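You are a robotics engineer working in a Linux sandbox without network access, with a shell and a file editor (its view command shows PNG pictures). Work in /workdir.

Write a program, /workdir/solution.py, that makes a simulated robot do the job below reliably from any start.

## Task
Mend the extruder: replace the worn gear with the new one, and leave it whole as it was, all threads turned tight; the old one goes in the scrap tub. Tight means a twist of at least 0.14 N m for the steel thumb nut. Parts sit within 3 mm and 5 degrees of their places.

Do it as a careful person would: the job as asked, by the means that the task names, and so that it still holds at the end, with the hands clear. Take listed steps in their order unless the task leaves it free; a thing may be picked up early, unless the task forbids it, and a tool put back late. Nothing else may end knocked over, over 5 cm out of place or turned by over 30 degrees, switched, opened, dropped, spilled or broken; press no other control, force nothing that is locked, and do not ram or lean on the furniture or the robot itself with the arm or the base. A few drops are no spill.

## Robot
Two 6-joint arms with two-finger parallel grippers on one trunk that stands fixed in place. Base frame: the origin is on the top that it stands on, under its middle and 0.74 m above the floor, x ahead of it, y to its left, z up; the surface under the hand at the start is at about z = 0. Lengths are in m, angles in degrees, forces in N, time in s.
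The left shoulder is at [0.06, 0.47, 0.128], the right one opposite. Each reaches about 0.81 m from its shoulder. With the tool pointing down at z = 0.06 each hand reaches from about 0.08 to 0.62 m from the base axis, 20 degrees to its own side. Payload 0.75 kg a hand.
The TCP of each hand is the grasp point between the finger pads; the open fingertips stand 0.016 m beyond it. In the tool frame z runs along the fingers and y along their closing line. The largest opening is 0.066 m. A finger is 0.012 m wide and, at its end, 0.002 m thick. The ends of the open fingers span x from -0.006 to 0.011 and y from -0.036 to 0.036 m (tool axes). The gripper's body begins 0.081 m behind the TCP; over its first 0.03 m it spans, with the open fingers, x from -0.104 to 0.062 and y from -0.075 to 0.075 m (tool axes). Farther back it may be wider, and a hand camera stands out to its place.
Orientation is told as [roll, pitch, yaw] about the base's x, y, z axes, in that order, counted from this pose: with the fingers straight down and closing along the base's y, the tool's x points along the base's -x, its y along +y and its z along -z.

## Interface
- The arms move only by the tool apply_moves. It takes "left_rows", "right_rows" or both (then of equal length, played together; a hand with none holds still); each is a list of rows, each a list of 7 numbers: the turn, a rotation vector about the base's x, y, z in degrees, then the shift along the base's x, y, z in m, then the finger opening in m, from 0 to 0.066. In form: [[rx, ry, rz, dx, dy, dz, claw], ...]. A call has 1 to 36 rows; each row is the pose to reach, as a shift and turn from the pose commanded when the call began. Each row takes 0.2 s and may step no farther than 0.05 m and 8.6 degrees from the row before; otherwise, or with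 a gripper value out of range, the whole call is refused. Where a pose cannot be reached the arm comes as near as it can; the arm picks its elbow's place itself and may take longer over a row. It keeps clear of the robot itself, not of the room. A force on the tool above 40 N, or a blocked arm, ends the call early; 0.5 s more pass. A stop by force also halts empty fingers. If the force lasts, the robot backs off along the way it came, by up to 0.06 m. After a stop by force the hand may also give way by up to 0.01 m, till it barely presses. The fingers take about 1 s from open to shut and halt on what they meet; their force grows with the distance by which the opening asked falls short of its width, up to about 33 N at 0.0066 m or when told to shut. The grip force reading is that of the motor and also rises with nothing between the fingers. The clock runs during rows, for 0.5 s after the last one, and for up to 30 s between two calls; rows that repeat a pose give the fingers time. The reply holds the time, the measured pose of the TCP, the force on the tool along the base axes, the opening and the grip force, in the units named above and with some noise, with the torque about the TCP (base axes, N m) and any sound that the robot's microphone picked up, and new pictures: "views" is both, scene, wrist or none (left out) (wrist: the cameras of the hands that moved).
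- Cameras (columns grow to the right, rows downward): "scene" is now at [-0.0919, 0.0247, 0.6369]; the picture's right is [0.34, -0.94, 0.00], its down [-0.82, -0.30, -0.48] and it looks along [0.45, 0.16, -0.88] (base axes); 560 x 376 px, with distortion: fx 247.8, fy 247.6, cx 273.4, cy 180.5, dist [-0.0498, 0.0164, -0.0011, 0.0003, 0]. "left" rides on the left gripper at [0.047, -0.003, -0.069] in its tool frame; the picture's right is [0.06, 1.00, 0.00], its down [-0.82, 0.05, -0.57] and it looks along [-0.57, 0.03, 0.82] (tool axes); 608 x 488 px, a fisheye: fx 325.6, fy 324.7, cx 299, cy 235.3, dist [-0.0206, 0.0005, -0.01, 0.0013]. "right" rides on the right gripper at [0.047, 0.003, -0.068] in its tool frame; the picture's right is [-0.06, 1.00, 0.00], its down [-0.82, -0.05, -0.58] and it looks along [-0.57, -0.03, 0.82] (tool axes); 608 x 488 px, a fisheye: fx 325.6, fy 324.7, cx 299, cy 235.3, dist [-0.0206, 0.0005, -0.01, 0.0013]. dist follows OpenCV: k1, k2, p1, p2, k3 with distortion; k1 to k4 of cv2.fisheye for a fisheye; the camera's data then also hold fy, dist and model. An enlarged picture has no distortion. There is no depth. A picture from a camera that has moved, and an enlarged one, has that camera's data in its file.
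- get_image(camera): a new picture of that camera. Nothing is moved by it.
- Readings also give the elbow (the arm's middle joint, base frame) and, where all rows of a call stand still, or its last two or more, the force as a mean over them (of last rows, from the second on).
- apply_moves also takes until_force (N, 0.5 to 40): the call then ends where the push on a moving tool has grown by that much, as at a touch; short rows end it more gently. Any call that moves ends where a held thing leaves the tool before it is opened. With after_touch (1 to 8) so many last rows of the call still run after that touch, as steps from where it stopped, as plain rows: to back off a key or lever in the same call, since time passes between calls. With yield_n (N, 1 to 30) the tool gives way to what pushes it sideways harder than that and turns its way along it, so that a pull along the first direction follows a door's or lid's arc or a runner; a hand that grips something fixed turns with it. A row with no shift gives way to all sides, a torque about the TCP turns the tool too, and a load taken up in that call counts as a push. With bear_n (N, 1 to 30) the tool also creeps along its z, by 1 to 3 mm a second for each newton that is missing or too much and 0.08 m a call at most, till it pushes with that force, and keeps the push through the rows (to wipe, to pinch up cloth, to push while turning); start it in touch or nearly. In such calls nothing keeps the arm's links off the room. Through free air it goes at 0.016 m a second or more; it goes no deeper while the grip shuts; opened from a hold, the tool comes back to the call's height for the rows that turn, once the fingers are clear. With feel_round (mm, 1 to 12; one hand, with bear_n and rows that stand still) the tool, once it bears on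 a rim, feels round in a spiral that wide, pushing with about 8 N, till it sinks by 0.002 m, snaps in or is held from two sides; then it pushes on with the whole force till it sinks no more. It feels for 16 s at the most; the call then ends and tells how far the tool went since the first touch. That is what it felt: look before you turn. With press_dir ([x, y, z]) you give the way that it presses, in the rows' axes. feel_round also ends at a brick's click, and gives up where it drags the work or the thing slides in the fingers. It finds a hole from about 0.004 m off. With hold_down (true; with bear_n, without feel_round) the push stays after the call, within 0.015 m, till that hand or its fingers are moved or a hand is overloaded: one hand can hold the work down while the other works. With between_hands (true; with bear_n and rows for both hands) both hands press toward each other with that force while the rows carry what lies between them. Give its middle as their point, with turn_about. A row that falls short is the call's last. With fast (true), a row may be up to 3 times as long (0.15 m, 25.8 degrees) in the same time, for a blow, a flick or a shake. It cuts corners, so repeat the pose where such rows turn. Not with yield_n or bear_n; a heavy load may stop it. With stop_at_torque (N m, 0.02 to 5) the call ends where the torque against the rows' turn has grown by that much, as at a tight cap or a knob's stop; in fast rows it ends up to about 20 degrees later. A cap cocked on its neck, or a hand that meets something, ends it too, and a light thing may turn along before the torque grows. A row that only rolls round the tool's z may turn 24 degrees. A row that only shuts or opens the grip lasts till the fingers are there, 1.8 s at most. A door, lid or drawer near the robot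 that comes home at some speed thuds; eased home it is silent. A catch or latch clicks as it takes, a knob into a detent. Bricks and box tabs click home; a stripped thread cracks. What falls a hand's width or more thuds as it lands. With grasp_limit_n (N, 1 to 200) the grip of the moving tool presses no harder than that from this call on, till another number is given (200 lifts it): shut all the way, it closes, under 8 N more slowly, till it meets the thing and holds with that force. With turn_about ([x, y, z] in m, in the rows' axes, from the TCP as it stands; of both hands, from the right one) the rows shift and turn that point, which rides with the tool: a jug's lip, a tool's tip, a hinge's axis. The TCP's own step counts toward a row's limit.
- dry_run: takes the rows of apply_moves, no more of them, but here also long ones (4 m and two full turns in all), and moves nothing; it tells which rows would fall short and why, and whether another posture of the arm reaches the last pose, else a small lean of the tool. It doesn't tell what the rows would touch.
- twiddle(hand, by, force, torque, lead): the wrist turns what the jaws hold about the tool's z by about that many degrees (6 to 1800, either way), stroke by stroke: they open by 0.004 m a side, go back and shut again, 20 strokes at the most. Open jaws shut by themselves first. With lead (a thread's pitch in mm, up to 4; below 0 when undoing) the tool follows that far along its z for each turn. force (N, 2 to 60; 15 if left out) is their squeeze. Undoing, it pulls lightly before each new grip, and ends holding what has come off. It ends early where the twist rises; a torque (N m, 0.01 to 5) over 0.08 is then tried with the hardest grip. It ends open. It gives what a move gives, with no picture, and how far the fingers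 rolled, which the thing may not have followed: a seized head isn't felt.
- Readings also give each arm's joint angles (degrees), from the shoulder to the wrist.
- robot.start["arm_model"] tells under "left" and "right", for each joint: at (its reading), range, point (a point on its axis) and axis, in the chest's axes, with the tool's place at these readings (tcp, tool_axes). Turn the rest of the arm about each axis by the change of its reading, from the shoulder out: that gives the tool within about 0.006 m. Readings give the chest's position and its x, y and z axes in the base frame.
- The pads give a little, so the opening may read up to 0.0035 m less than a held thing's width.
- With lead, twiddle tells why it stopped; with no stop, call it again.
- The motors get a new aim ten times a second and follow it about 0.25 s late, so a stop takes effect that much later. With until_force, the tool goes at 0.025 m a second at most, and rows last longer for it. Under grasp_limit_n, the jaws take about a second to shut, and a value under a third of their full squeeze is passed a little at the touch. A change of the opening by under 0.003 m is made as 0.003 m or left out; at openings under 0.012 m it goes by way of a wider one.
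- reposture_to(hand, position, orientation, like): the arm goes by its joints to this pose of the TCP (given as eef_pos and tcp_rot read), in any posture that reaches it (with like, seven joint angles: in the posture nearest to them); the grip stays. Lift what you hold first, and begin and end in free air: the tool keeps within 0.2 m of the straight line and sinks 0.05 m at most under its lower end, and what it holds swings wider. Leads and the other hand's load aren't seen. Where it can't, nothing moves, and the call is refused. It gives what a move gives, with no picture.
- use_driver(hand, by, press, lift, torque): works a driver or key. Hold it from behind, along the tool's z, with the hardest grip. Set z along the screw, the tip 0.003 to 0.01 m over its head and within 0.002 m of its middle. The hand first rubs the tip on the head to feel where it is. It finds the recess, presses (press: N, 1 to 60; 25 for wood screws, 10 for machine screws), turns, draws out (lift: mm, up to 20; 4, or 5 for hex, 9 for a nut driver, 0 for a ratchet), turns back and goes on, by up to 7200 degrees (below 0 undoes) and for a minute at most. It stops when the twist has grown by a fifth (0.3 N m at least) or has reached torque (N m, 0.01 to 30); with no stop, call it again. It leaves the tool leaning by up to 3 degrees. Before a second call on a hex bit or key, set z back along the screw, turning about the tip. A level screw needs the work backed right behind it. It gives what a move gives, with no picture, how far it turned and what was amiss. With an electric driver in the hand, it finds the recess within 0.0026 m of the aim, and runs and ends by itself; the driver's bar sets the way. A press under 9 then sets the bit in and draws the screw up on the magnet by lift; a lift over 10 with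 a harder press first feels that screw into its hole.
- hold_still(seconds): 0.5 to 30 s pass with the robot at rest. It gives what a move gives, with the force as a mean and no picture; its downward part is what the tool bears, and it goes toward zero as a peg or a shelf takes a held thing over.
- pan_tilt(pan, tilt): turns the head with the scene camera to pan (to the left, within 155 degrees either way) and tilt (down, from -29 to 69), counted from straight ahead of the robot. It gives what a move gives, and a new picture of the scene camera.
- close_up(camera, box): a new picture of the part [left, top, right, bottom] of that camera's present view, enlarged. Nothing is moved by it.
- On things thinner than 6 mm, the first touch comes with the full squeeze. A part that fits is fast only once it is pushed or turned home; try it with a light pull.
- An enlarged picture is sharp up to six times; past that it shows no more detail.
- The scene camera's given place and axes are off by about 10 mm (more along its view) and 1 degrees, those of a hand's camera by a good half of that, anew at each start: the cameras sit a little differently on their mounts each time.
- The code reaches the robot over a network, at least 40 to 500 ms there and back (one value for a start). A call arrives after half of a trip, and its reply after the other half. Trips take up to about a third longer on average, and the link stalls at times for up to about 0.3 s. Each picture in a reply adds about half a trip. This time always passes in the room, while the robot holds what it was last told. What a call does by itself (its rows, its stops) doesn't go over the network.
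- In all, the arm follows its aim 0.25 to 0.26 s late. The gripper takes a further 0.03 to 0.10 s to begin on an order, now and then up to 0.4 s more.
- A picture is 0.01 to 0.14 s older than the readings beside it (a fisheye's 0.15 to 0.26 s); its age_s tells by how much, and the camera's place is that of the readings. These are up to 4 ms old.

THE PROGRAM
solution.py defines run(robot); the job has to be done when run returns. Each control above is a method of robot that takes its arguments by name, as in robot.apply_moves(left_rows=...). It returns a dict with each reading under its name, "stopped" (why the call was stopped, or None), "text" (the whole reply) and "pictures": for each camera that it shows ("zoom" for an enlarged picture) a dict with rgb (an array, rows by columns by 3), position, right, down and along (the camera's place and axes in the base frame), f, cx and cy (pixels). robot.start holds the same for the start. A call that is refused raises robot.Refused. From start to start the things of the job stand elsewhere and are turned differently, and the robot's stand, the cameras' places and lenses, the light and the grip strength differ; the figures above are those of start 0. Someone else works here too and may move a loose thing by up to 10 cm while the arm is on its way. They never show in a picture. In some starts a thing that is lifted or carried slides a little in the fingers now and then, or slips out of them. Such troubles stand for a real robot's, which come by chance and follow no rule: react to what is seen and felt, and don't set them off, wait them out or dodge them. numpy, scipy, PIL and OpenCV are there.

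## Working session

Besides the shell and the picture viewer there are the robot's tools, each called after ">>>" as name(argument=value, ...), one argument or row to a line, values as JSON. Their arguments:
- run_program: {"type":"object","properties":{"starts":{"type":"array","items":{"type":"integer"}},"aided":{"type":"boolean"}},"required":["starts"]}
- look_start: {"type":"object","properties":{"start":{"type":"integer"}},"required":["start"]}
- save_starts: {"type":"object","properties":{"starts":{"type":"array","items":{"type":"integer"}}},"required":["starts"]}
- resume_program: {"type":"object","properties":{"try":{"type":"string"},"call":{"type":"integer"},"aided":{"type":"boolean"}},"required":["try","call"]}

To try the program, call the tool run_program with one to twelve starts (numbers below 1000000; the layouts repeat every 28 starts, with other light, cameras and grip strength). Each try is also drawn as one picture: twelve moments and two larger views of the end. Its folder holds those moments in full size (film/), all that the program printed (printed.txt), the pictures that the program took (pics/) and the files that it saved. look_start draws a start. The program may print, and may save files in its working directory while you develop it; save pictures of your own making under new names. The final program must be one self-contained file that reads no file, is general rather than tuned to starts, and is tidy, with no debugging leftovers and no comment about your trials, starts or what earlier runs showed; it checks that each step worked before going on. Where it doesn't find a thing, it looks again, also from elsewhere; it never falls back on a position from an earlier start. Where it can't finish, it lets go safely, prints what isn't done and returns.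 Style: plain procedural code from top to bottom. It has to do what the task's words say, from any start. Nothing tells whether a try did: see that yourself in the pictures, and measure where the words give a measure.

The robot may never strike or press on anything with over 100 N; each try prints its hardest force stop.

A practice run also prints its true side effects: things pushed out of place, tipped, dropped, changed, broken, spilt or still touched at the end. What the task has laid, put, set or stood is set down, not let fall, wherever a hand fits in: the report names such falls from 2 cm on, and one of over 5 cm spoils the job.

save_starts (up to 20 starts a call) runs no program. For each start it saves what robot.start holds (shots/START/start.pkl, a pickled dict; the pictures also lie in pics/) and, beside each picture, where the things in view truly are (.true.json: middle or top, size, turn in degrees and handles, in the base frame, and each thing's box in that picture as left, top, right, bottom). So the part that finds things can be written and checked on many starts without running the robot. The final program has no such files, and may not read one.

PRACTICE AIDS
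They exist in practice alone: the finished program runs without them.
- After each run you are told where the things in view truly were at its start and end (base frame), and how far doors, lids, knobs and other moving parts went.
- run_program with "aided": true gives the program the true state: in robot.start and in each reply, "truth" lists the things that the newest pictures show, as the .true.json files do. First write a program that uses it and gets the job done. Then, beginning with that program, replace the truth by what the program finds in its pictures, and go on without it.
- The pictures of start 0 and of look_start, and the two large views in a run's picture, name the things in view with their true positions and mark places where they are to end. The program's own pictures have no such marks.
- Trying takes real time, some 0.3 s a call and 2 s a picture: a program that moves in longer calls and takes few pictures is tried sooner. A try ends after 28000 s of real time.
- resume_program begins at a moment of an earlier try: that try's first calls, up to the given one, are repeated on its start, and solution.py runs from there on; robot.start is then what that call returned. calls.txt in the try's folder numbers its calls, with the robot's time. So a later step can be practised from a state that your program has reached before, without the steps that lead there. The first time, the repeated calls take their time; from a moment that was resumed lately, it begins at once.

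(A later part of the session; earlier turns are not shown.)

View /workdir/tmp/m0.png

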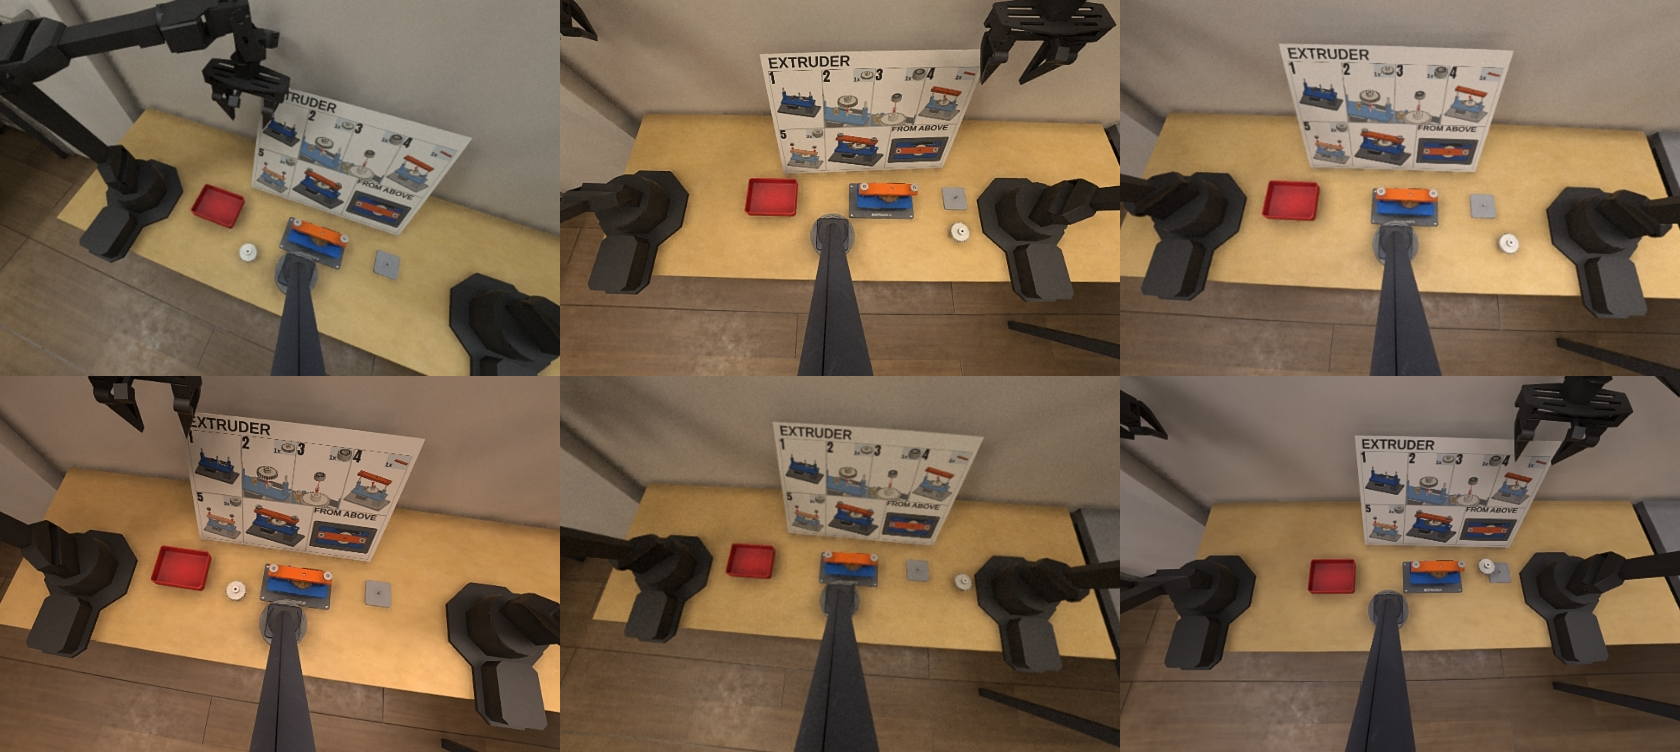

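View /workdir/tmp/m6.png

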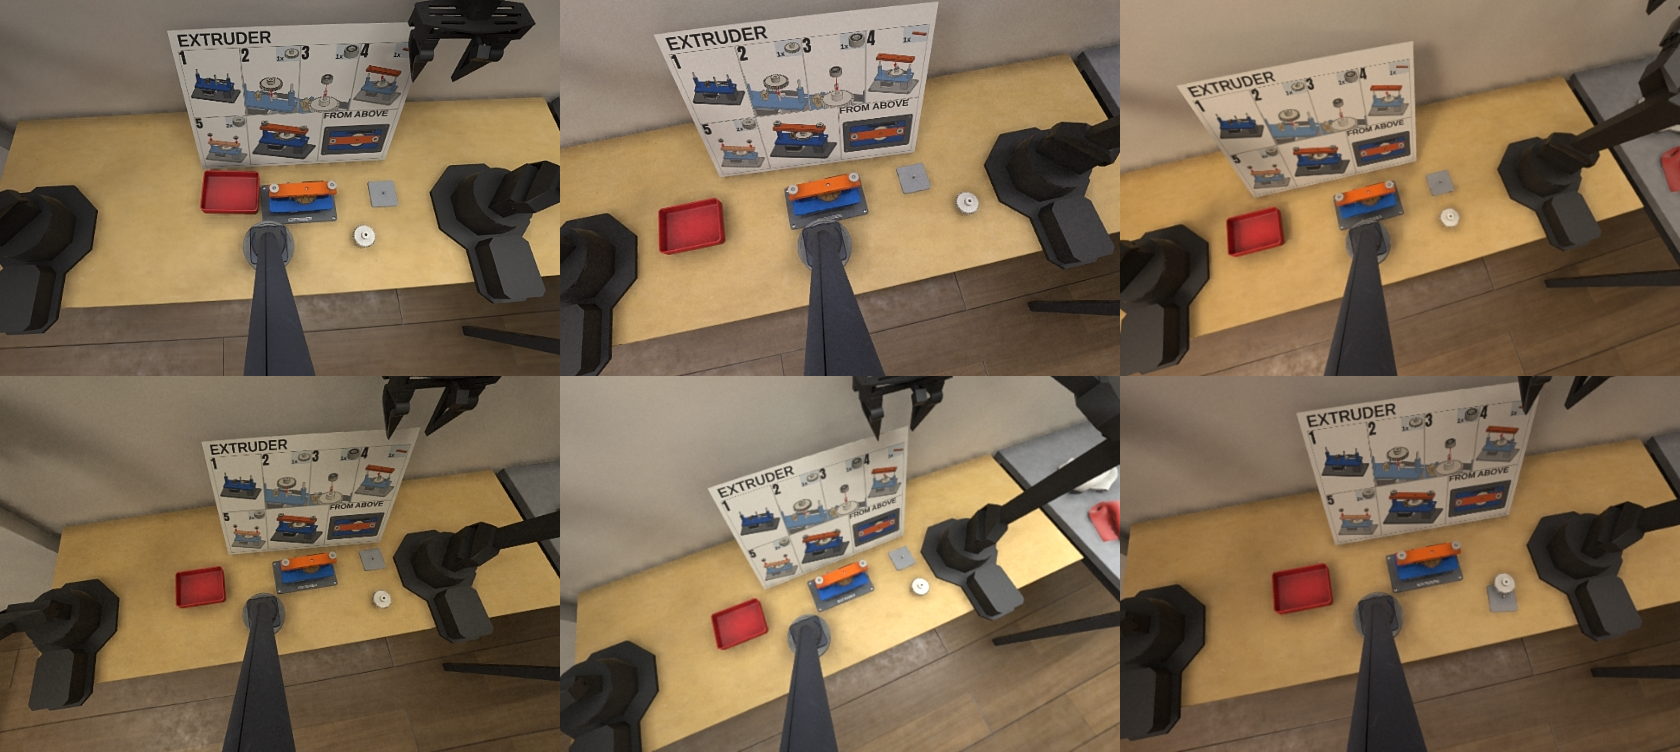

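View /workdir/tmp/m12.png

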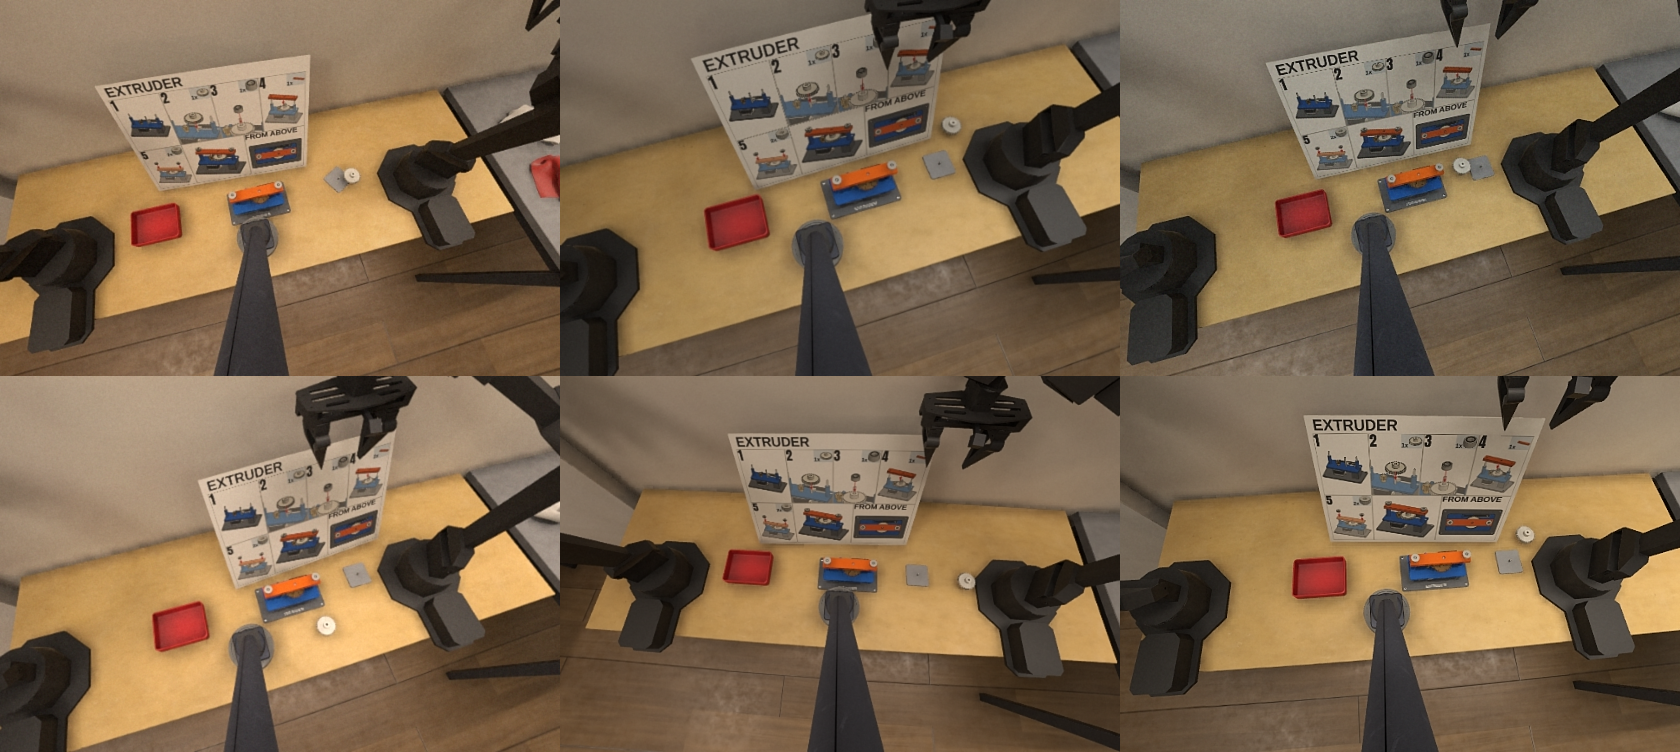

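```bash
cd /workdir; cat > solution.py <<'E'
import numpy as np
from PIL import Image
def run(robot):
    for t in robot.start.get('truth',[]): print(t)
    def cu(n,box):
        r=robot.close_up(camera='scene',box=box)
        p=r['pictures']['zoom']
        print(n,p['rgb'].shape,{k:v for k,v in p.items() if k!='rgb'})
        Image.fromarray(p['rgb']).save(f'z_{n}.png')
    cu('leaf',[95,0,385,180])
    cu('l1',[105,40,205,120])
    cu('l2',[180,30,280,115])
    cu('l3',[250,25,340,110])
    cu('l4',[295,20,385,100])
    cu('l5',[130,110,220,180])
    cu('l6',[195,105,285,175])
    cu('l7',[270,95,360,165])
    cu('ext',[220,160,310,235])
    cu('hold',[330,155,425,220])
E
```

```text
(no output)
```

>>> run_program(
  starts=[7],
  aided=true,
)

```text
start 7: the program ran to its end; ended at 7 s after 10 calls; force stops 0; side effects: none; picture: runs/004_start7/film.png
truly, at the start (base frame, m): new gear middle [0.027, -0.296, 0.014], turned 119.0 degrees; gear bridge middle [0.095, -0.02, 0.09], turned -90.0 degrees; steel thumb nut middle [0.095, 0.034, 0.101], turned -90.0 degrees; steel thumb nut middle [0.095, -0.074, 0.101], turned -90.0 degrees; worn gear middle [0.095, -0.028, 0.062], turned -90.0 degrees; scrap tub top [0.095, 0.25, 0.004], turned -90.0 degrees
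truly, at the end (base frame, m): new gear middle [0.027, -0.296, 0.014], turned 119.0 degrees; gear bridge middle [0.095, -0.02, 0.09], turned -90.0 degrees; steel thumb nut middle [0.095, 0.034, 0.101], turned -90.0 degrees; steel thumb nut middle [0.095, -0.074, 0.101], turned -90.0 degrees; worn gear middle [0.095, -0.028, 0.062], turned -90.0 degrees; scrap tub top [0.095, 0.25, 0.004], turned -90.0 degrees
134,  0.6281]), 'right': array([-0.2182, -0.9759,  0.    ]), 'down': array([-0.9096,  0.2033, -0.3624]), 'along': array([ 0.3536, -0.0791, -0.932 ]), 'f': 595.2, 'cx': 345.5, 'cy': 362.5, 'age_s': 0.026}
l1 (375, 560, 3) {'position': array([-0.1001, -0.0134,  0.6281]), 'right': array([-0.2182, -0.9759,  0.    ]), 'down': array([-0.9096,  0.2033, -0.3624]), 'along': array([ 0.3536, -0.0791, -0.932 ]), 'f': 1433.6, 'cx': 826.6, 'cy': 651.4, 'age_s': 0.046}
l2 (375, 560, 3) {'position': array([-0.1001, -0.0134,  0.6281]), 'right': array([-0.2182, -0.9759,  0.    ]), 'down': array([-0.9096,  0.2033, -0.3624]), 'along': array([ 0.3536, -0.0791, -0.932 ]), 'f': 1361.8, 'cx': 470.1, 'cy': 658.6, 'age_s': 0.045}
l3 (375, 560, 3) {'position': array([-0.1001, -0.0134,  0.6281]), 'right': array([-0.2182, -0.9759,  0.    ]), 'down': array([-0.9096,  0.2033, -0.3624]), 'along': array([ 0.3536, -0.0791, -0.932 ]), 'f': 1365.9, 'cx': 185.4, 'cy': 681.4, 'age_s': 0.025}
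l4 (375, 560, 3) {'position': array([-0.1001, -0.0134,  0.6281]), 'right': array([-0.2182, -0.9759,  0.    ]), 'down': array([-0.9096,  0.2033, -0.3624]), 'along': array([ 0.3536, -0.0791, -0.932 ]), 'f': 1439.7, 'cx': -28.3, 'cy': 744.0, 'age_s': 0.028}
l5 (375, 560, 3) {'position': array([-0.1001, -0.0134,  0.6281]), 'right': array([-0.2182, -0.9759,  0.    ]), 'down': array([-0.9096,  0.2033, -0.3624]), 'along': array([ 0.3536, -0.0791, -0.932 ]), 'f': 1671.6, 'cx': 806.3, 'cy': 377.7, 'age_s': 0.04}
l6 (375, 560, 3) {'position': array([-0.1001, -0.0134,  0.6281]), 'right': array([-0.2182, -0.9759,  0.    ]), 'down': array([-0.9096,  0.2033, -0.3624]), 'along': array([ 0.3536, -0.0791, -0.932 ]), 'f': 1682.0, 'cx': 459.3, 'cy': 404.6, 'age_s': 0.02}
l7 (375, 560, 3) {'position': array([-0.1001, -0.0134,  0.6281]), 'right': array([-0.2182, -0.9759,  0.    ]), 'down': array([-0.9096,  0.2033, -0.3624]), 'along': array([ 0.3536, -0.0791, -0.932 ]), 'f': 1677.9, 'cx': 57.2, 'cy': 457.8, 'age_s': 0.026}
ext (375, 560, 3) {'position': array([-0.1001, -0.0134,  0.6281]), 'right': array([-0.2182, -0.9759,  0.    ]), 'down': array([-0.9096,  0.2033, -0.3624]), 'along': array([ 0.3536, -0.0791, -0.932 ]), 'f': 1573.0, 'cx': 322.1, 'cy': 102.4, 'age_s': 0.029}
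hold (375, 560, 3) {'position': array([-0.1001, -0.0134,  0.6281]), 'right': array([-0.2182, -0.9759,  0.    ]), 'down': array([-0.9096,  0.2033, -0.3624]), 'along': array([ 0.3536, -0.0791, -0.932 ]), 'f': 1800.1, 'cx': -319.6, 'cy': 146.6, 'age_s': 0.025}
```

```bash
cd /workdir; ls runs/004_start7 runs/004_start7/*/; head -c 2500 runs/004_start7/printed.txt; python3 -c "
from PIL import Image
ns=['l1','l2','l3','l4','l5','l6','l7','ext','hold']
M=Image.new('RGB',(560*3,375*3))
for i,n in enumerate(ns): M.paste(Image.open(f'runs/004_start7/z_{n}.png'),(560*(i%3),375*(i//3)))
M.save('tmp/a.png')
"
```

```text
runs/004_start7:
calls.txt
film
film.png
pics
printed.txt
solution.py
z_ext.png
z_hold.png
z_l1.png
z_l2.png
z_l3.png
z_l4.png
z_l5.png
z_l6.png
z_l7.png
z_leaf.png

runs/004_start7/film/:
00_0s.png
01_0s.png
02_0s.png
03_6s.png
04_6s.png
05_6s.png
06_6s.png
07_6s.png
08_6s.png
09_7s.png
10_7s.png
11_7s.png

runs/004_start7/pics/:
000_left.json
000_left.png
000_right.json
000_right.png
000_scene.json
000_scene.png
001_zoom.json
001_zoom.png
002_zoom.json
002_zoom.png
003_zoom.json
003_zoom.png
004_zoom.json
004_zoom.png
005_zoom.json
005_zoom.png
006_zoom.json
006_zoom.png
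007_zoom.json
007_zoom.png
008_zoom.json
008_zoom.png
009_zoom.json
009_zoom.png
011_zoom.json
011_zoom.png
{'name': 'new gear', 'centre': [0.027, -0.296, 0.014], 'size': [0.047, 0.047, 0.028], 'yaw': 119.0, 'tilt': 0, 'foot_top_z': [0.0, 0.028]}
{'name': 'gear bridge', 'centre': [0.095, -0.02, 0.09], 'size': [0.128, 0.024, 0.01], 'yaw': -90.0, 'tilt': 0, 'foot_top_z': [0.085, 0.095]}
{'name': 'steel thumb nut', 'centre': [0.095, 0.034, 0.101], 'size': [0.018, 0.018, 0.012], 'yaw': -90.0, 'tilt': 0, 'foot_top_z': [0.095, 0.107]}
{'name': 'steel thumb nut', 'centre': [0.095, -0.074, 0.101], 'size': [0.018, 0.018, 0.012], 'yaw': -90.0, 'tilt': 0, 'foot_top_z': [0.095, 0.107]}
{'name': 'worn gear', 'centre': [0.095, -0.028, 0.062], 'size': [0.047, 0.047, 0.028], 'yaw': -90.0, 'tilt': 0, 'foot_top_z': [0.048, 0.076]}
{'name': 'scrap tub', 'top': [0.095, 0.25, 0.004], 'size': [0.11, 0.08], 'yaw': -90.0}
leaf (375, 560, 3) {'position': array([-0.1001, -0.0134,  0.6281]), 'right': array([-0.2182, -0.9759,  0.    ]), 'down': array([-0.9096,  0.2033, -0.3624]), 'along': array([ 0.3536, -0.0791, -0.932 ]), 'f': 595.2, 'cx': 345.5, 'cy': 362.5, 'age_s': 0.026}
l1 (375, 560, 3) {'position': array([-0.1001, -0.0134,  0.6281]), 'right': array([-0.2182, -0.9759,  0.    ]), 'down': array([-0.9096,  0.2033, -0.3624]), 'along': array([ 0.3536, -0.0791, -0.932 ]), 'f': 1433.6, 'cx': 826.6, 'cy': 651.4, 'age_s': 0.046}
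l2 (375, 560, 3) {'position': array([-0.1001, -0.0134,  0.6281]), 'right': array([-0.2182, -0.9759,  0.    ]), 'down': array([-0.9096,  0.2033, -0.3624]), 'along': array([ 0.3536, -0.0791, -0.932 ]), 'f': 1361.8, 'cx': 470.1, 'cy': 658.6, 'age_s': 0.045}
l3 (375, 560, 3) {'position': array([-0.1001, -0.0134,  0.6281]), 'right': array([-0.2182, -0.9759,  0.    ]), 'down': array([-0.9096,  0.2033, -0.3624]), 'along': array([ 0.3536, -0.0791, -0.932 ]), 'f': 1365.9, 'cx': 185.4, 'cy': 681.4, 'age_s': 0.025}
l4 (375, 560, 3) {'position': array([-0.1001, -0.0134,  0.6281]), 'right': array([-0.2182, -0.9759,  0.    ]), 'down': array([-0.9096,  0.2033, -0.3624]), 'along': array([ 0.3536, -0.0791, -0.932 ]), 'f': 1439.7, 'cx': -28.3, 'cy': 744.0, 'age_s': 0.028}
l5 (375, 560, 3) {'position': array([-0.1001, -0.0134,  0.6281]), 'right': array([-0.2182, -0.9759,  0.    ]), 'down': array([-0.9096,  0.2033, -0.3624]), 'along': array([ 0.3536, -0.0791, -0.932 ]), 'f': 1671.6, 'cx': 806.3, 'cy': 377.7, 'age_s': 0.04}
l6 (375, 560, 3) {'position': array([-0.1001, -0.0134,  0.6281]), 'right': array([-0.2182, -0.9759,  0.    ]), 'down': array([-0.9096,  0.2033, -0.3624]), 'along': ar
```

View /workdir/tmp/a.png

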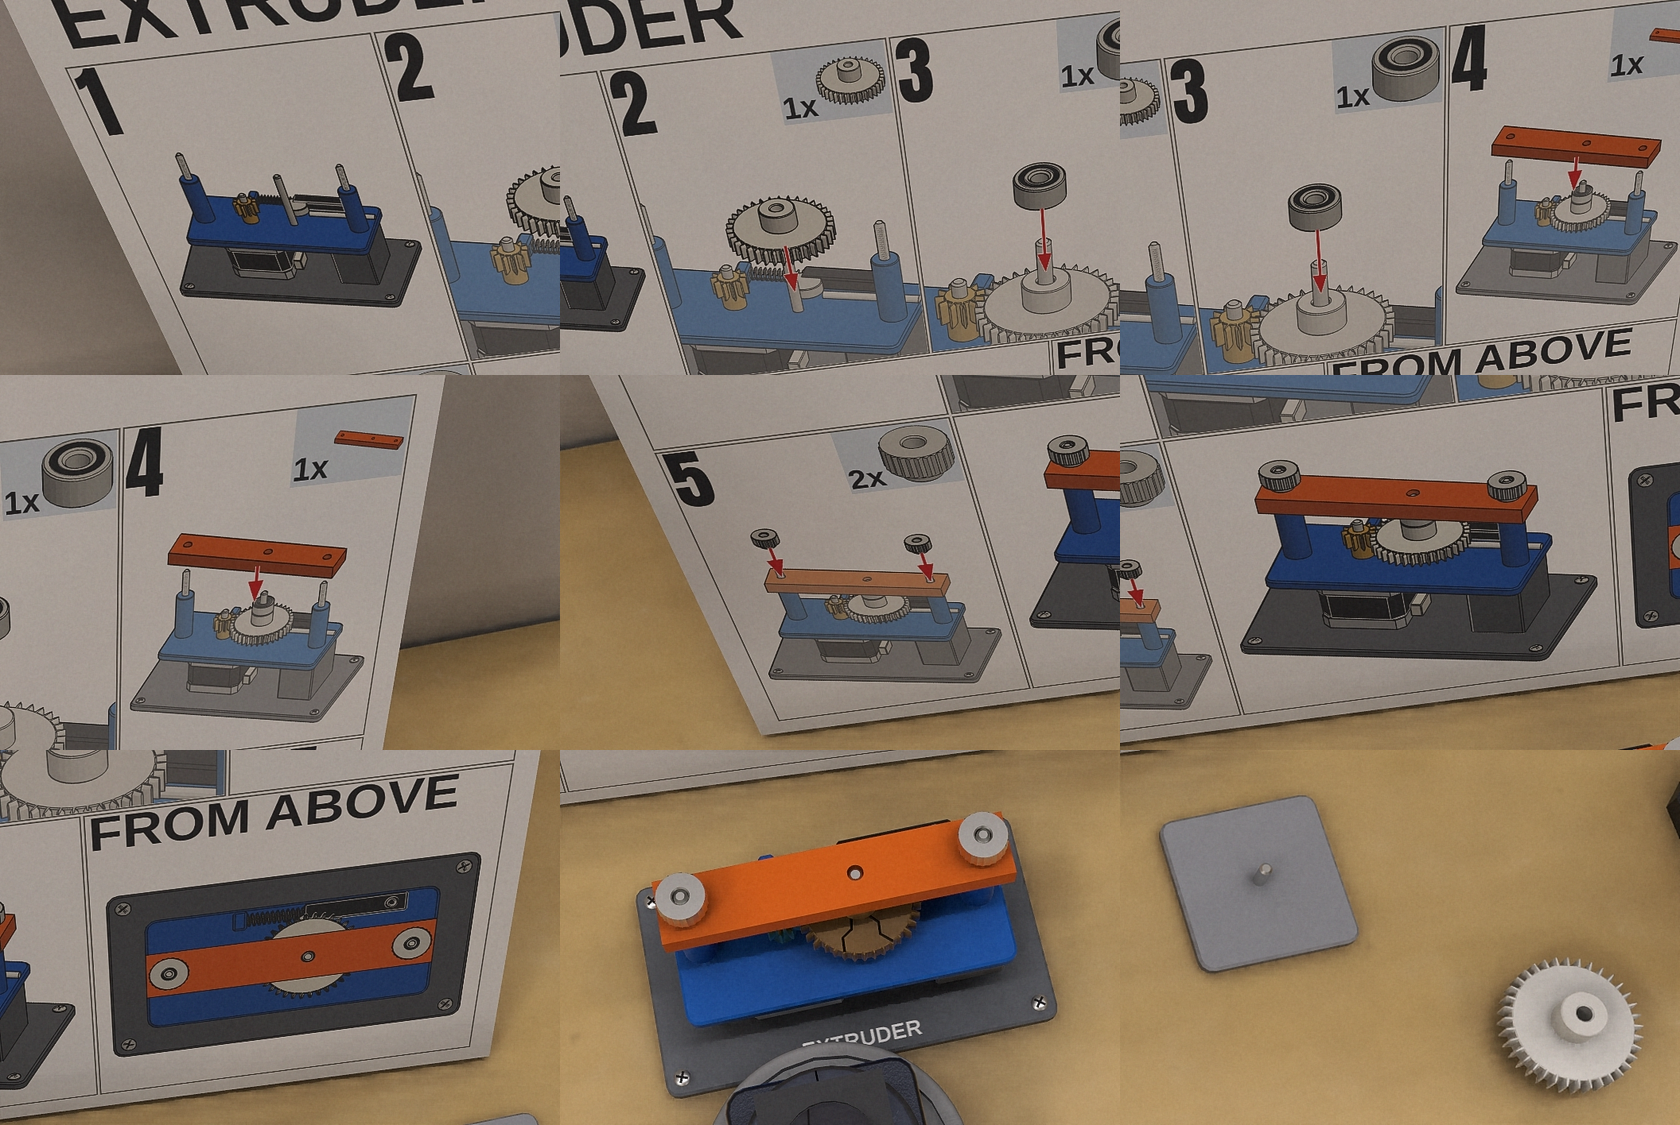

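View /workdir/runs/004_start7/film.png

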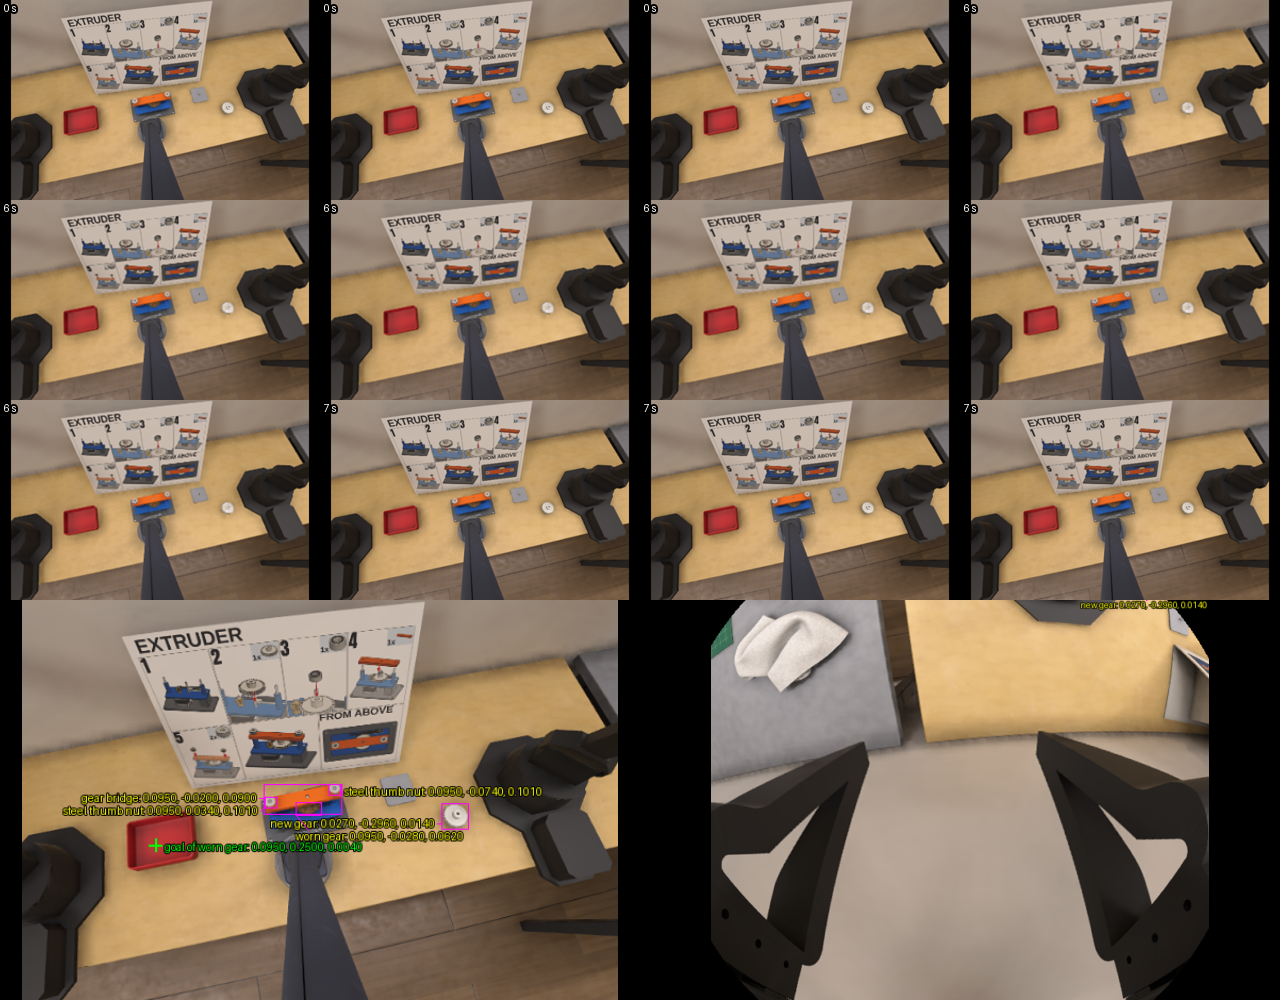

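```bash
cd /workdir
cat > lib0.py <<'E'
import numpy as np, cv2, pickle, time
from scipy.spatial.transform import Rotation as Rot
from PIL import Image
R0=np.diag([-1.,1.,-1.])
S={}
def rpy(r): return Rot.from_euler('xyz',r,degrees=True).as_matrix()@R0
def rv(R): return np.degrees(Rot.from_matrix(R).as_rotvec())
def rm(v): return Rot.from_rotvec(np.radians(v)).as_matrix()
def upd(r):
    for k,v in r.items():
        if k not in('pictures',): S[k]=v
    return r
def pose(h): return np.array(S[h+'_eef_pos']),rpy(S[h+'_tcp_rot'])
def rows_to(dp,dr,w,step=.03,ang=8,hold=0):
    n=int(max(1,np.ceil(np.linalg.norm(dp)/step),np.ceil(np.linalg.norm(dr)/ang)))
    rows=[[*(np.array(dr)*(i+1)/n),*(np.array(dp)*(i+1)/n),w] for i in range(n)]
    return [[float(x) for x in r] for r in rows+[rows[-1]]*hold]
def mv(robot,h,dp,dr=(0,0,0),w=.066,step=.03,hold=0,**kw):
    r=upd(robot.apply_moves(**{h+'_rows':rows_to(dp,dr,w,step,hold=hold)},**kw))
    if r['stopped']: print('STOPPED',r['stopped'])
    return r
def goto(robot,h,p,R,w=.066,**kw):
    p0,Rr=pose(h)
    return mv(robot,h,np.array(p)-p0,rv(R@Rr.T),w,**kw)
def show(h,tag=''):
    print(tag,S['clock'],S[h+'_eef_pos'],S[h+'_tcp_rot'],'F',S[h+'_ft_force'],'M',S[h+'_moment'],'w',S[h+'_width'],S[h+'_gripper_force'],'q',S[h+'_joint angles'])
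def keep(n,p):
    Image.fromarray(p['rgb']).save(n+'.png')
    pickle.dump((p,dict(S)),open(n+'.pkl','wb'))
E
cat lib0.py > solution.py; cat >> solution.py <<'E'
def run(robot):
    upd(robot.start)
    h='right'
    r=goto(robot,h,[.2,-.3,.33],rpy([0,0,45]));show(h); print(r['text'])
    r=goto(robot,h,[.11,-.15,.25],rpy([0,0,90]));show(h)
    r=goto(robot,h,[.095,-.074,.17],rpy([0,0,90]));show(h)
    r=goto(robot,h,[.095,-.074,.17],rpy([0,0,90]));show(h)
    keep('a',robot.get_image(camera=h)['pictures'][h])
    keep('as',robot.get_image(camera='scene')['pictures']['scene'])
    for y in (0,0.054,.108):
      for yaw in (-120,-90,-60,-30,0,30,60,90):
        r=robot.dry_run(right_rows=[[0,0,0,0,y,-.06,.03],[0,0,yaw,0,y,-.06,.03]])
        print(y,yaw+90,r['text'][:400].replace('\n',' | '))
    r=goto(robot,h,[.095,-.074,.14],rpy([0,0,90]));show(h)
    keep('b',robot.get_image(camera=h)['pictures'][h])
    keep('bz',robot.close_up(camera=h,box=[150,50,450,290])['pictures']['zoom'])
    r=goto(robot,h,[.095,-.074,.15],rpy([0,0,0]));show(h)
    keep('c',robot.get_image(camera=h)['pictures'][h])
    keep('cs',robot.get_image(camera='scene')['pictures']['scene'])
    print(r['text'])
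    print(r.keys())
E
```

```text
(no output)
```

>>> run_program(
  starts=[7],
  aided=true,
)

```text
start 7: the program ran to its end; ended at 26 s after 36 calls; force stops 0; side effects: none; picture: runs/005_start7/film.png
truly, at the start (base frame, m): new gear middle [0.027, -0.296, 0.014], turned 119.0 degrees; gear bridge middle [0.095, -0.02, 0.09], turned -90.0 degrees; steel thumb nut middle [0.095, 0.034, 0.101], turned -90.0 degrees; steel thumb nut middle [0.095, -0.074, 0.101], turned -90.0 degrees; worn gear middle [0.095, -0.028, 0.062], turned -90.0 degrees; scrap tub top [0.095, 0.25, 0.004], turned -90.0 degrees
truly, at the end (base frame, m): new gear middle [0.027, -0.296, 0.014], turned 119.0 degrees; gear bridge middle [0.095, -0.02, 0.09], turned -90.0 degrees; steel thumb nut middle [0.095, 0.034, 0.101], turned -90.0 degrees; steel thumb nut middle [0.095, -0.074, 0.101], turned -90.0 degrees; worn gear middle [0.095, -0.028, 0.062], turned -90.0 degrees; scrap tub top [0.095, 0.25, 0.004], turned -90.0 degrees; leaflet middle [0.255, -0.026, 0.142], turned -94.0 degrees; gear holder middle [0.105, -0.21, 0.009], turned -90.0 degrees; scrap tub middle [0.095, 0.25, 0.015], turned -90.0 degrees
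 -0.0747, 0.1691] [-0.1, 0.2, 90.5] F [-0.9, -9.8, -1.7] M [-0.16, 0.08, -0.02] w 0.066 0.1 q [85.3, 8.1, 0.0, 91.0, -0.2, 81.1, -5.2]
 8.2 [0.0943, -0.0732, 0.1702] [0.0, -0.1, 90.2] F [0.2, -10.2, -1.6] M [-0.23, -0.09, 0.03] w 0.066 0.0 q [85.1, 8.2, 0.0, 90.8, 0.0, 81.0, -5.2]
0 -30 every row is in reach
0 0 every row is in reach
0 30 every row is in reach
0 60 every row is in reach
0 90 every row is in reach
0 120 every row is in reach
0 150 every row is in reach
0 180 every row is in reach
0.054 -30 every row is in reach
0.054 0 every row is in reach
0.054 30 every row is in reach
0.054 60 every row is in reach
0.054 90 every row is in reach
0.054 120 every row is in reach
0.054 150 every row is in reach
0.054 180 every row is in reach
0.108 -30 every row is in reach
0.108 0 every row is in reach
0.108 30 every row is in reach
0.108 60 every row is in reach
0.108 90 every row is in reach
0.108 120 every row is in reach
0.108 150 every row is in reach
0.108 180 every row is in reach
 19.8 [0.095, -0.0705, 0.1452] [-0.1, -1.0, 89.9] F [0.1, 1.5, 4.0] M [-0.22, 0.17, -0.01] w 0.066 0.1 q [85.0, 9.1, 0.0, 94.5, 0.0, 75.5, -4.9]
 24.7 [0.0953, -0.076, 0.1451] [-1.1, 0.0, 0.1] F [-0.4, -7.5, -2.4] M [0.18, 0.01, 0.01] w 0.066 0.0 q [85.0, 9.3, 0.0, 94.1, -0.1, 77.7, 84.9]
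clock: 24.7
left_eef_pos: [0.2281, 0.6418, 0.3214]
left_tcp_rot: [-0.7, 0.3, 0.1]
left_ft_force: [0.7, 0.1, -0.1]
left_moment: [0.05, 0.0, 0.0]
left_width: 0.066
left_gripper_force: 0.1
left_joint angles: [-45.8, -19.4, 0.0, 91.9, 0.2, 108.2, -45.7]
left_elbow: [0.03, 0.4387, 0.431]
right_eef_pos: [0.0953, -0.076, 0.1451]
right_tcp_rot: [-1.1, 0.0, 0.1]
right_ft_force: [-0.4, -7.5, -2.4]
right_moment: [0.18, 0.01, 0.01]
right_width: 0.066
right_gripper_force: 0.0
right_joint angles: [85.0, 9.3, 0.0, 94.1, -0.1, 77.7, 84.9]
right_elbow: [0.0691, -0.363, 0.4141]
right joints allow a turn about the tool's z of: [90.0, -260.0]
chest position: [0.0001, -0.0001, 0.1281]
chest axes: [[1.0, 0.0, 0.0], [0.0, 1.0, 0.0], [0.0, 0.0, 1.0]]
head pan, tilt: [-12.6, 68.8]
dict_keys(['stopped', 'text', 'clock', 'left_eef_pos', 'left_tcp_rot', 'left_ft_force', 'left_moment', 'left_width', 'left_gripper_force', 'left_joint angles', 'left_elbow', 'right_eef_pos', 'right_tcp_rot', 'right_ft_force', 'right_moment', 'right_width', 'right_gripper_force', 'right_joint angles', 'right_elbow', "right joints allow a turn about the tool's z of", 'chest position', 'chest axes', 'head pan, tilt', 'truth', 'pictures'])
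```

```bash
cd /workdir; head -24 runs/005_start7/printed.txt | cut -c1-200; cat > mont.py <<'E'
import sys
from PIL import Image
def mont(files,out='tmp/a.png',cols=3,scale=1.0):
    ims=[Image.open(f).convert('RGB') if isinstance(f,str) else Image.fromarray(f) for f in files]
    ims=[i.resize((int(i.width*scale),int(i.height*scale)),Image.LANCZOS) for i in ims]
    w=max(i.width for i in ims);h=max(i.height for i in ims)
    M=Image.new('RGB',(w*min(cols,len(ims)),h*((len(ims)+cols-1)//cols)))
    for k,i in enumerate(ims): M.paste(i,(w*(k%cols),h*(k//cols)))
    M.save(out)
if __name__=='__main__':
    mont(sys.argv[3:],cols=int(sys.argv[1]),scale=float(sys.argv[2]))
E
python3 mont.py 3 1 runs/005_start7/{a,as,b,bz,c,cs}.png; cat runs/005_start7/calls.txt | head
```

```text
 3.1 [0.1975, -0.3026, 0.3285] [-0.7, 0.5, 45.0] F [-3.4, -4.6, -6.7] M [-0.21, 0.08, -0.03] w 0.066 0.1 q [51.2, -23.3, 0.0, 93.6, -0.6, 110.3, 5.9]
clock: 3.1
left_eef_pos: [0.2281, 0.6417, 0.3216]
left_tcp_rot: [-0.6, 0.3, 0.1]
left_ft_force: [1.3, -0.8, -0.1]
left_moment: [0.01, 0.08, 0.04]
left_width: 0.066
left_gripper_force: 0.2
left_joint angles: [-45.7, -19.4, 0.0, 91.9, 0.2, 108.2, -45.7]
left_elbow: [0.03, 0.4387, 0.431]
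right_eef_pos: [0.1975, -0.3026, 0.3285]
right_tcp_rot: [-0.7, 0.5, 45.0]
right_ft_force: [-3.4, -4.6, -6.7]
right_moment: [-0.21, 0.08, -0.03]
right_width: 0.066
right_gripper_force: 0.1
right_joint angles: [51.2, -23.3, 0.0, 93.6, -0.6, 110.3, 5.9]
right_elbow: [0.02, -0.5199, 0.4269]
right joints allow a turn about the tool's z of: [160.0, -180.0]
chest position: [0.0001, -0.0001, 0.1281]
chest axes: [[1.0, 0.0, 0.0], [0.0, 1.0, 0.0], [0.0, 0.0, 1.0]]
head pan, tilt: [-12.6, 68.8]
 5.4 [0.1131, -0.1511, 0.2489] [0.4, 0.1, 89.6] F [0.3, -7.8, -3.8] M [-0.24, -0.05, -0.05] w 0.066 0.1 q [80.3, -6.6, 0.0, 93.6, 0.4, 93.3, -9.3]
 7.1 [0.093, -0.0747, 0.1691] [-0.1, 0.2, 90.5] F [-0.9, -9.8, -1.7] M [-0.16, 0.08, -0.02] w 0.066 0.1 q [85.3, 8.1, 0.0, 91.0, -0.2, 81.1, -5.2]
1 3.1 s apply_moves
2 5.4 s apply_moves
3 7.1 s apply_moves
4 8.2 s apply_moves
5 8.5 s get_image
6 9.3 s get_image
7 10.0 s dry_run
8 10.3 s dry_run
9 10.7 s dry_run
10 11.1 s dry_run
```

View /workdir/tmp/a.png

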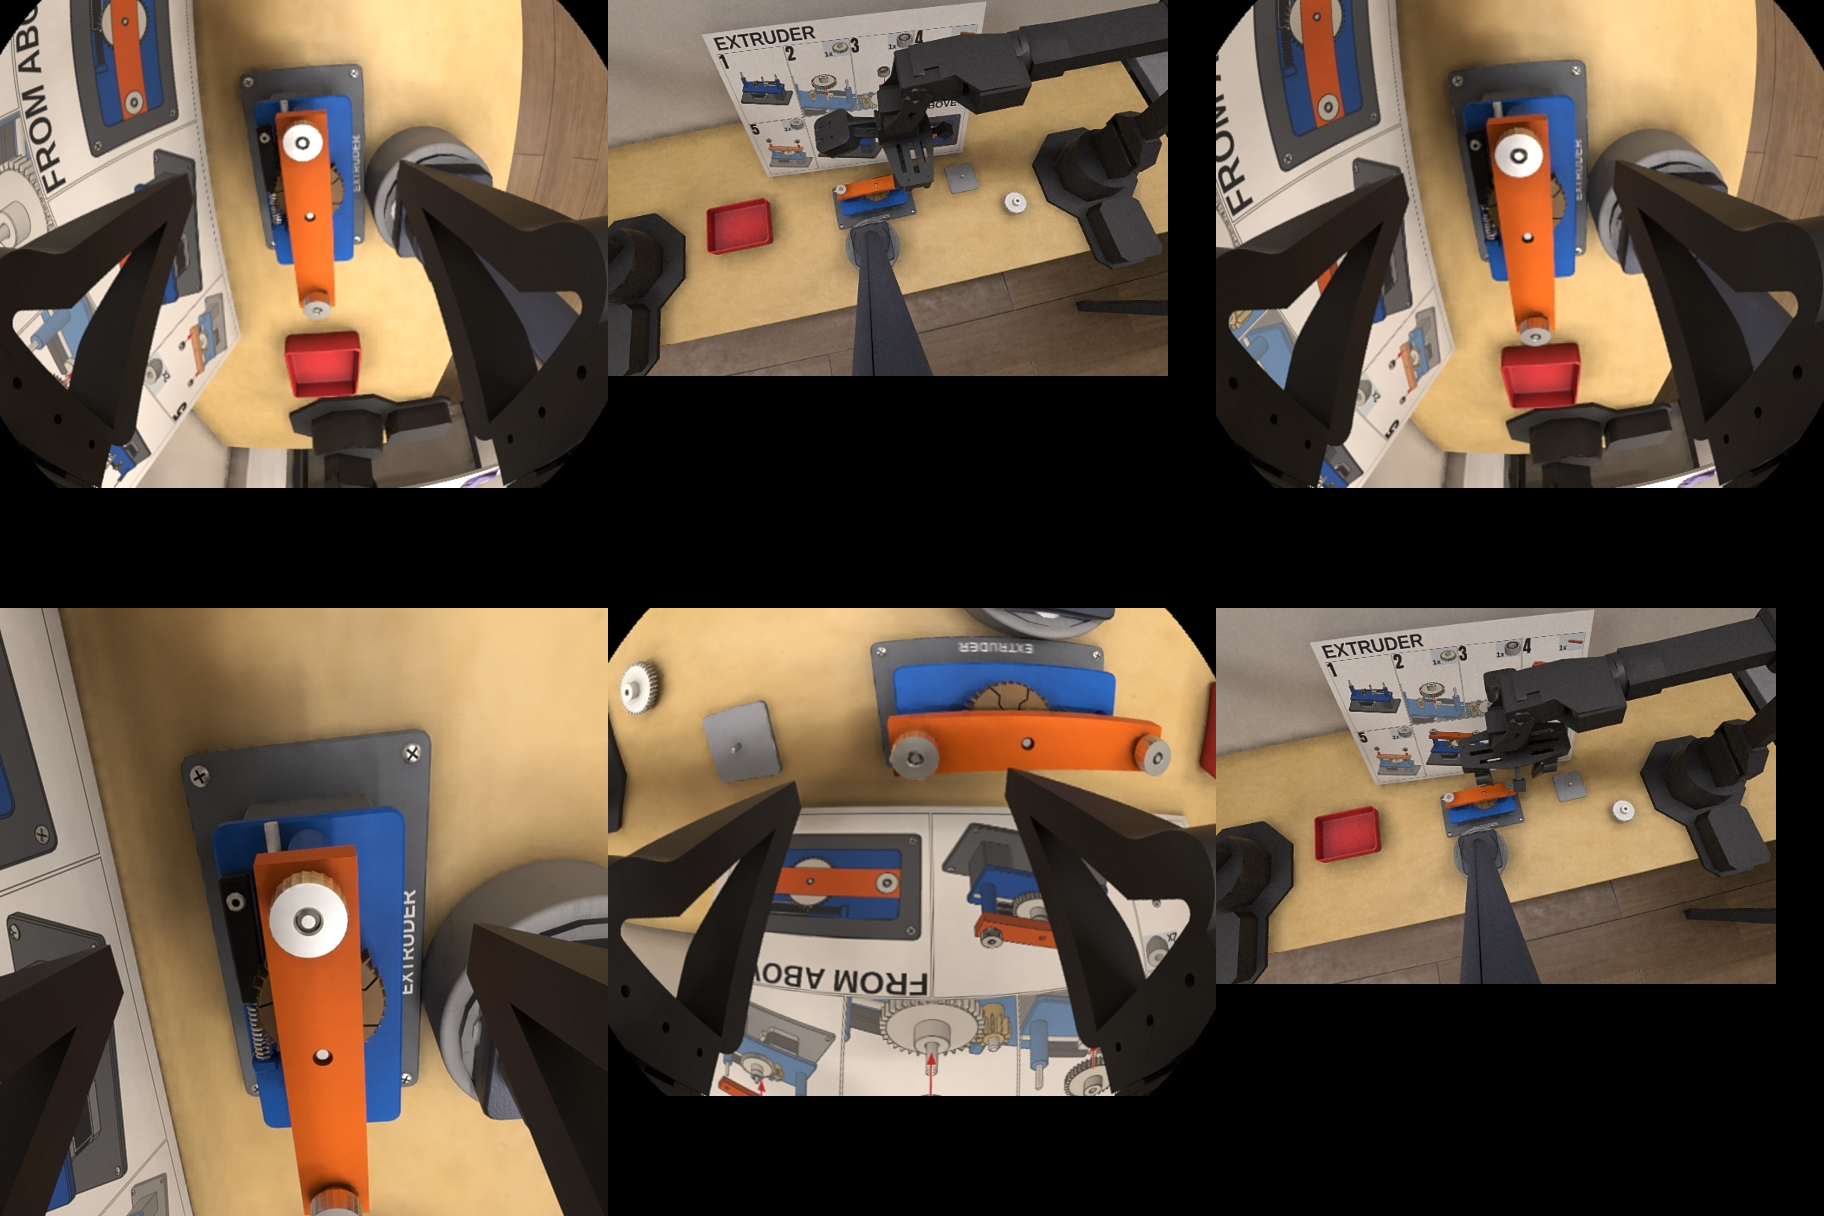

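```bash
cd /workdir; cat lib0.py > solution.py; cat >> solution.py <<'E'
def run(robot):
    t0=time.time()
    upd(robot.start)
    h='right'
    goto(robot,h,[.2,-.3,.33],rpy([0,0,45]))
    goto(robot,h,[.11,-.15,.25],rpy([0,0,90]))
    goto(robot,h,[.095,-.074,.15],rpy([0,0,90]));show(h)
    def rel(tag,p0,R0_):
        p,R=pose(h); print(tag,np.round((p-p0)*1000,1),np.round(rv(R@R0_.T),1),S[h+'_ft_force'])
    p0,Rr=pose(h)
    for ax in range(3):
        for sg in (1,-1):
            for i in range(6):
                d=np.zeros(3);d[ax]=sg*.001
                mv(robot,h,d);rel(f'step {ax} {sg}',p0,Rr)
    print('t',time.time()-t0)
    def dither(A,B,n=8,dp=np.zeros(3)):
        rows=[]
        for i in range(n):
            k=(1-i/n)*(-1)**i
            rows+= [[*(k*B*np.array([1,1,1])),*(dp+k*A*np.array([1,1,1])),.066]]*2
        rows+=[[0,0,0,*dp,.066]]
        upd(robot.apply_moves(right_rows=[[float(x) for x in r] for r in rows]))
    for A,B in ((.003,1),(.005,1.5),(.005,0),(.008,2)):
        for d in ([0,0,0],[.002,0,0],[0,.002,0],[0,0,.002],[-.002,-.002,-.002]):
            dither(A,B,dp=np.array(d));rel(f'dith {A} {B} {d}',p0,Rr)
    print('t',time.time()-t0)
    k=0
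    for p,o in (([.095,-.11,.15],[0,0,90]),([.095,-.03,.15],[0,0,90]),([.11,-.02,.14],[0,0,0]),([.12,-.02,.16],[0,-20,0]),([.09,-.13,.12],[20,0,60]),([.08,-.03,.16],[0,0,180]),([.08,-.1,.14],[0,0,135])):
        goto(robot,h,np.array(pose(h)[0])+[0,0,.03],pose(h)[1])
        goto(robot,h,np.array(p)+[0,0,.03],rpy(o))
        goto(robot,h,p,rpy(o),hold=2)
        keep(f'v{k}',robot.get_image(camera=h)['pictures'][h])
        keep(f'z{k}',robot.close_up(camera=h,box=[130,20,470,290])['pictures']['zoom'])
        k+=1
    print('t',time.time()-t0)
E
```

```text
(no output)
```

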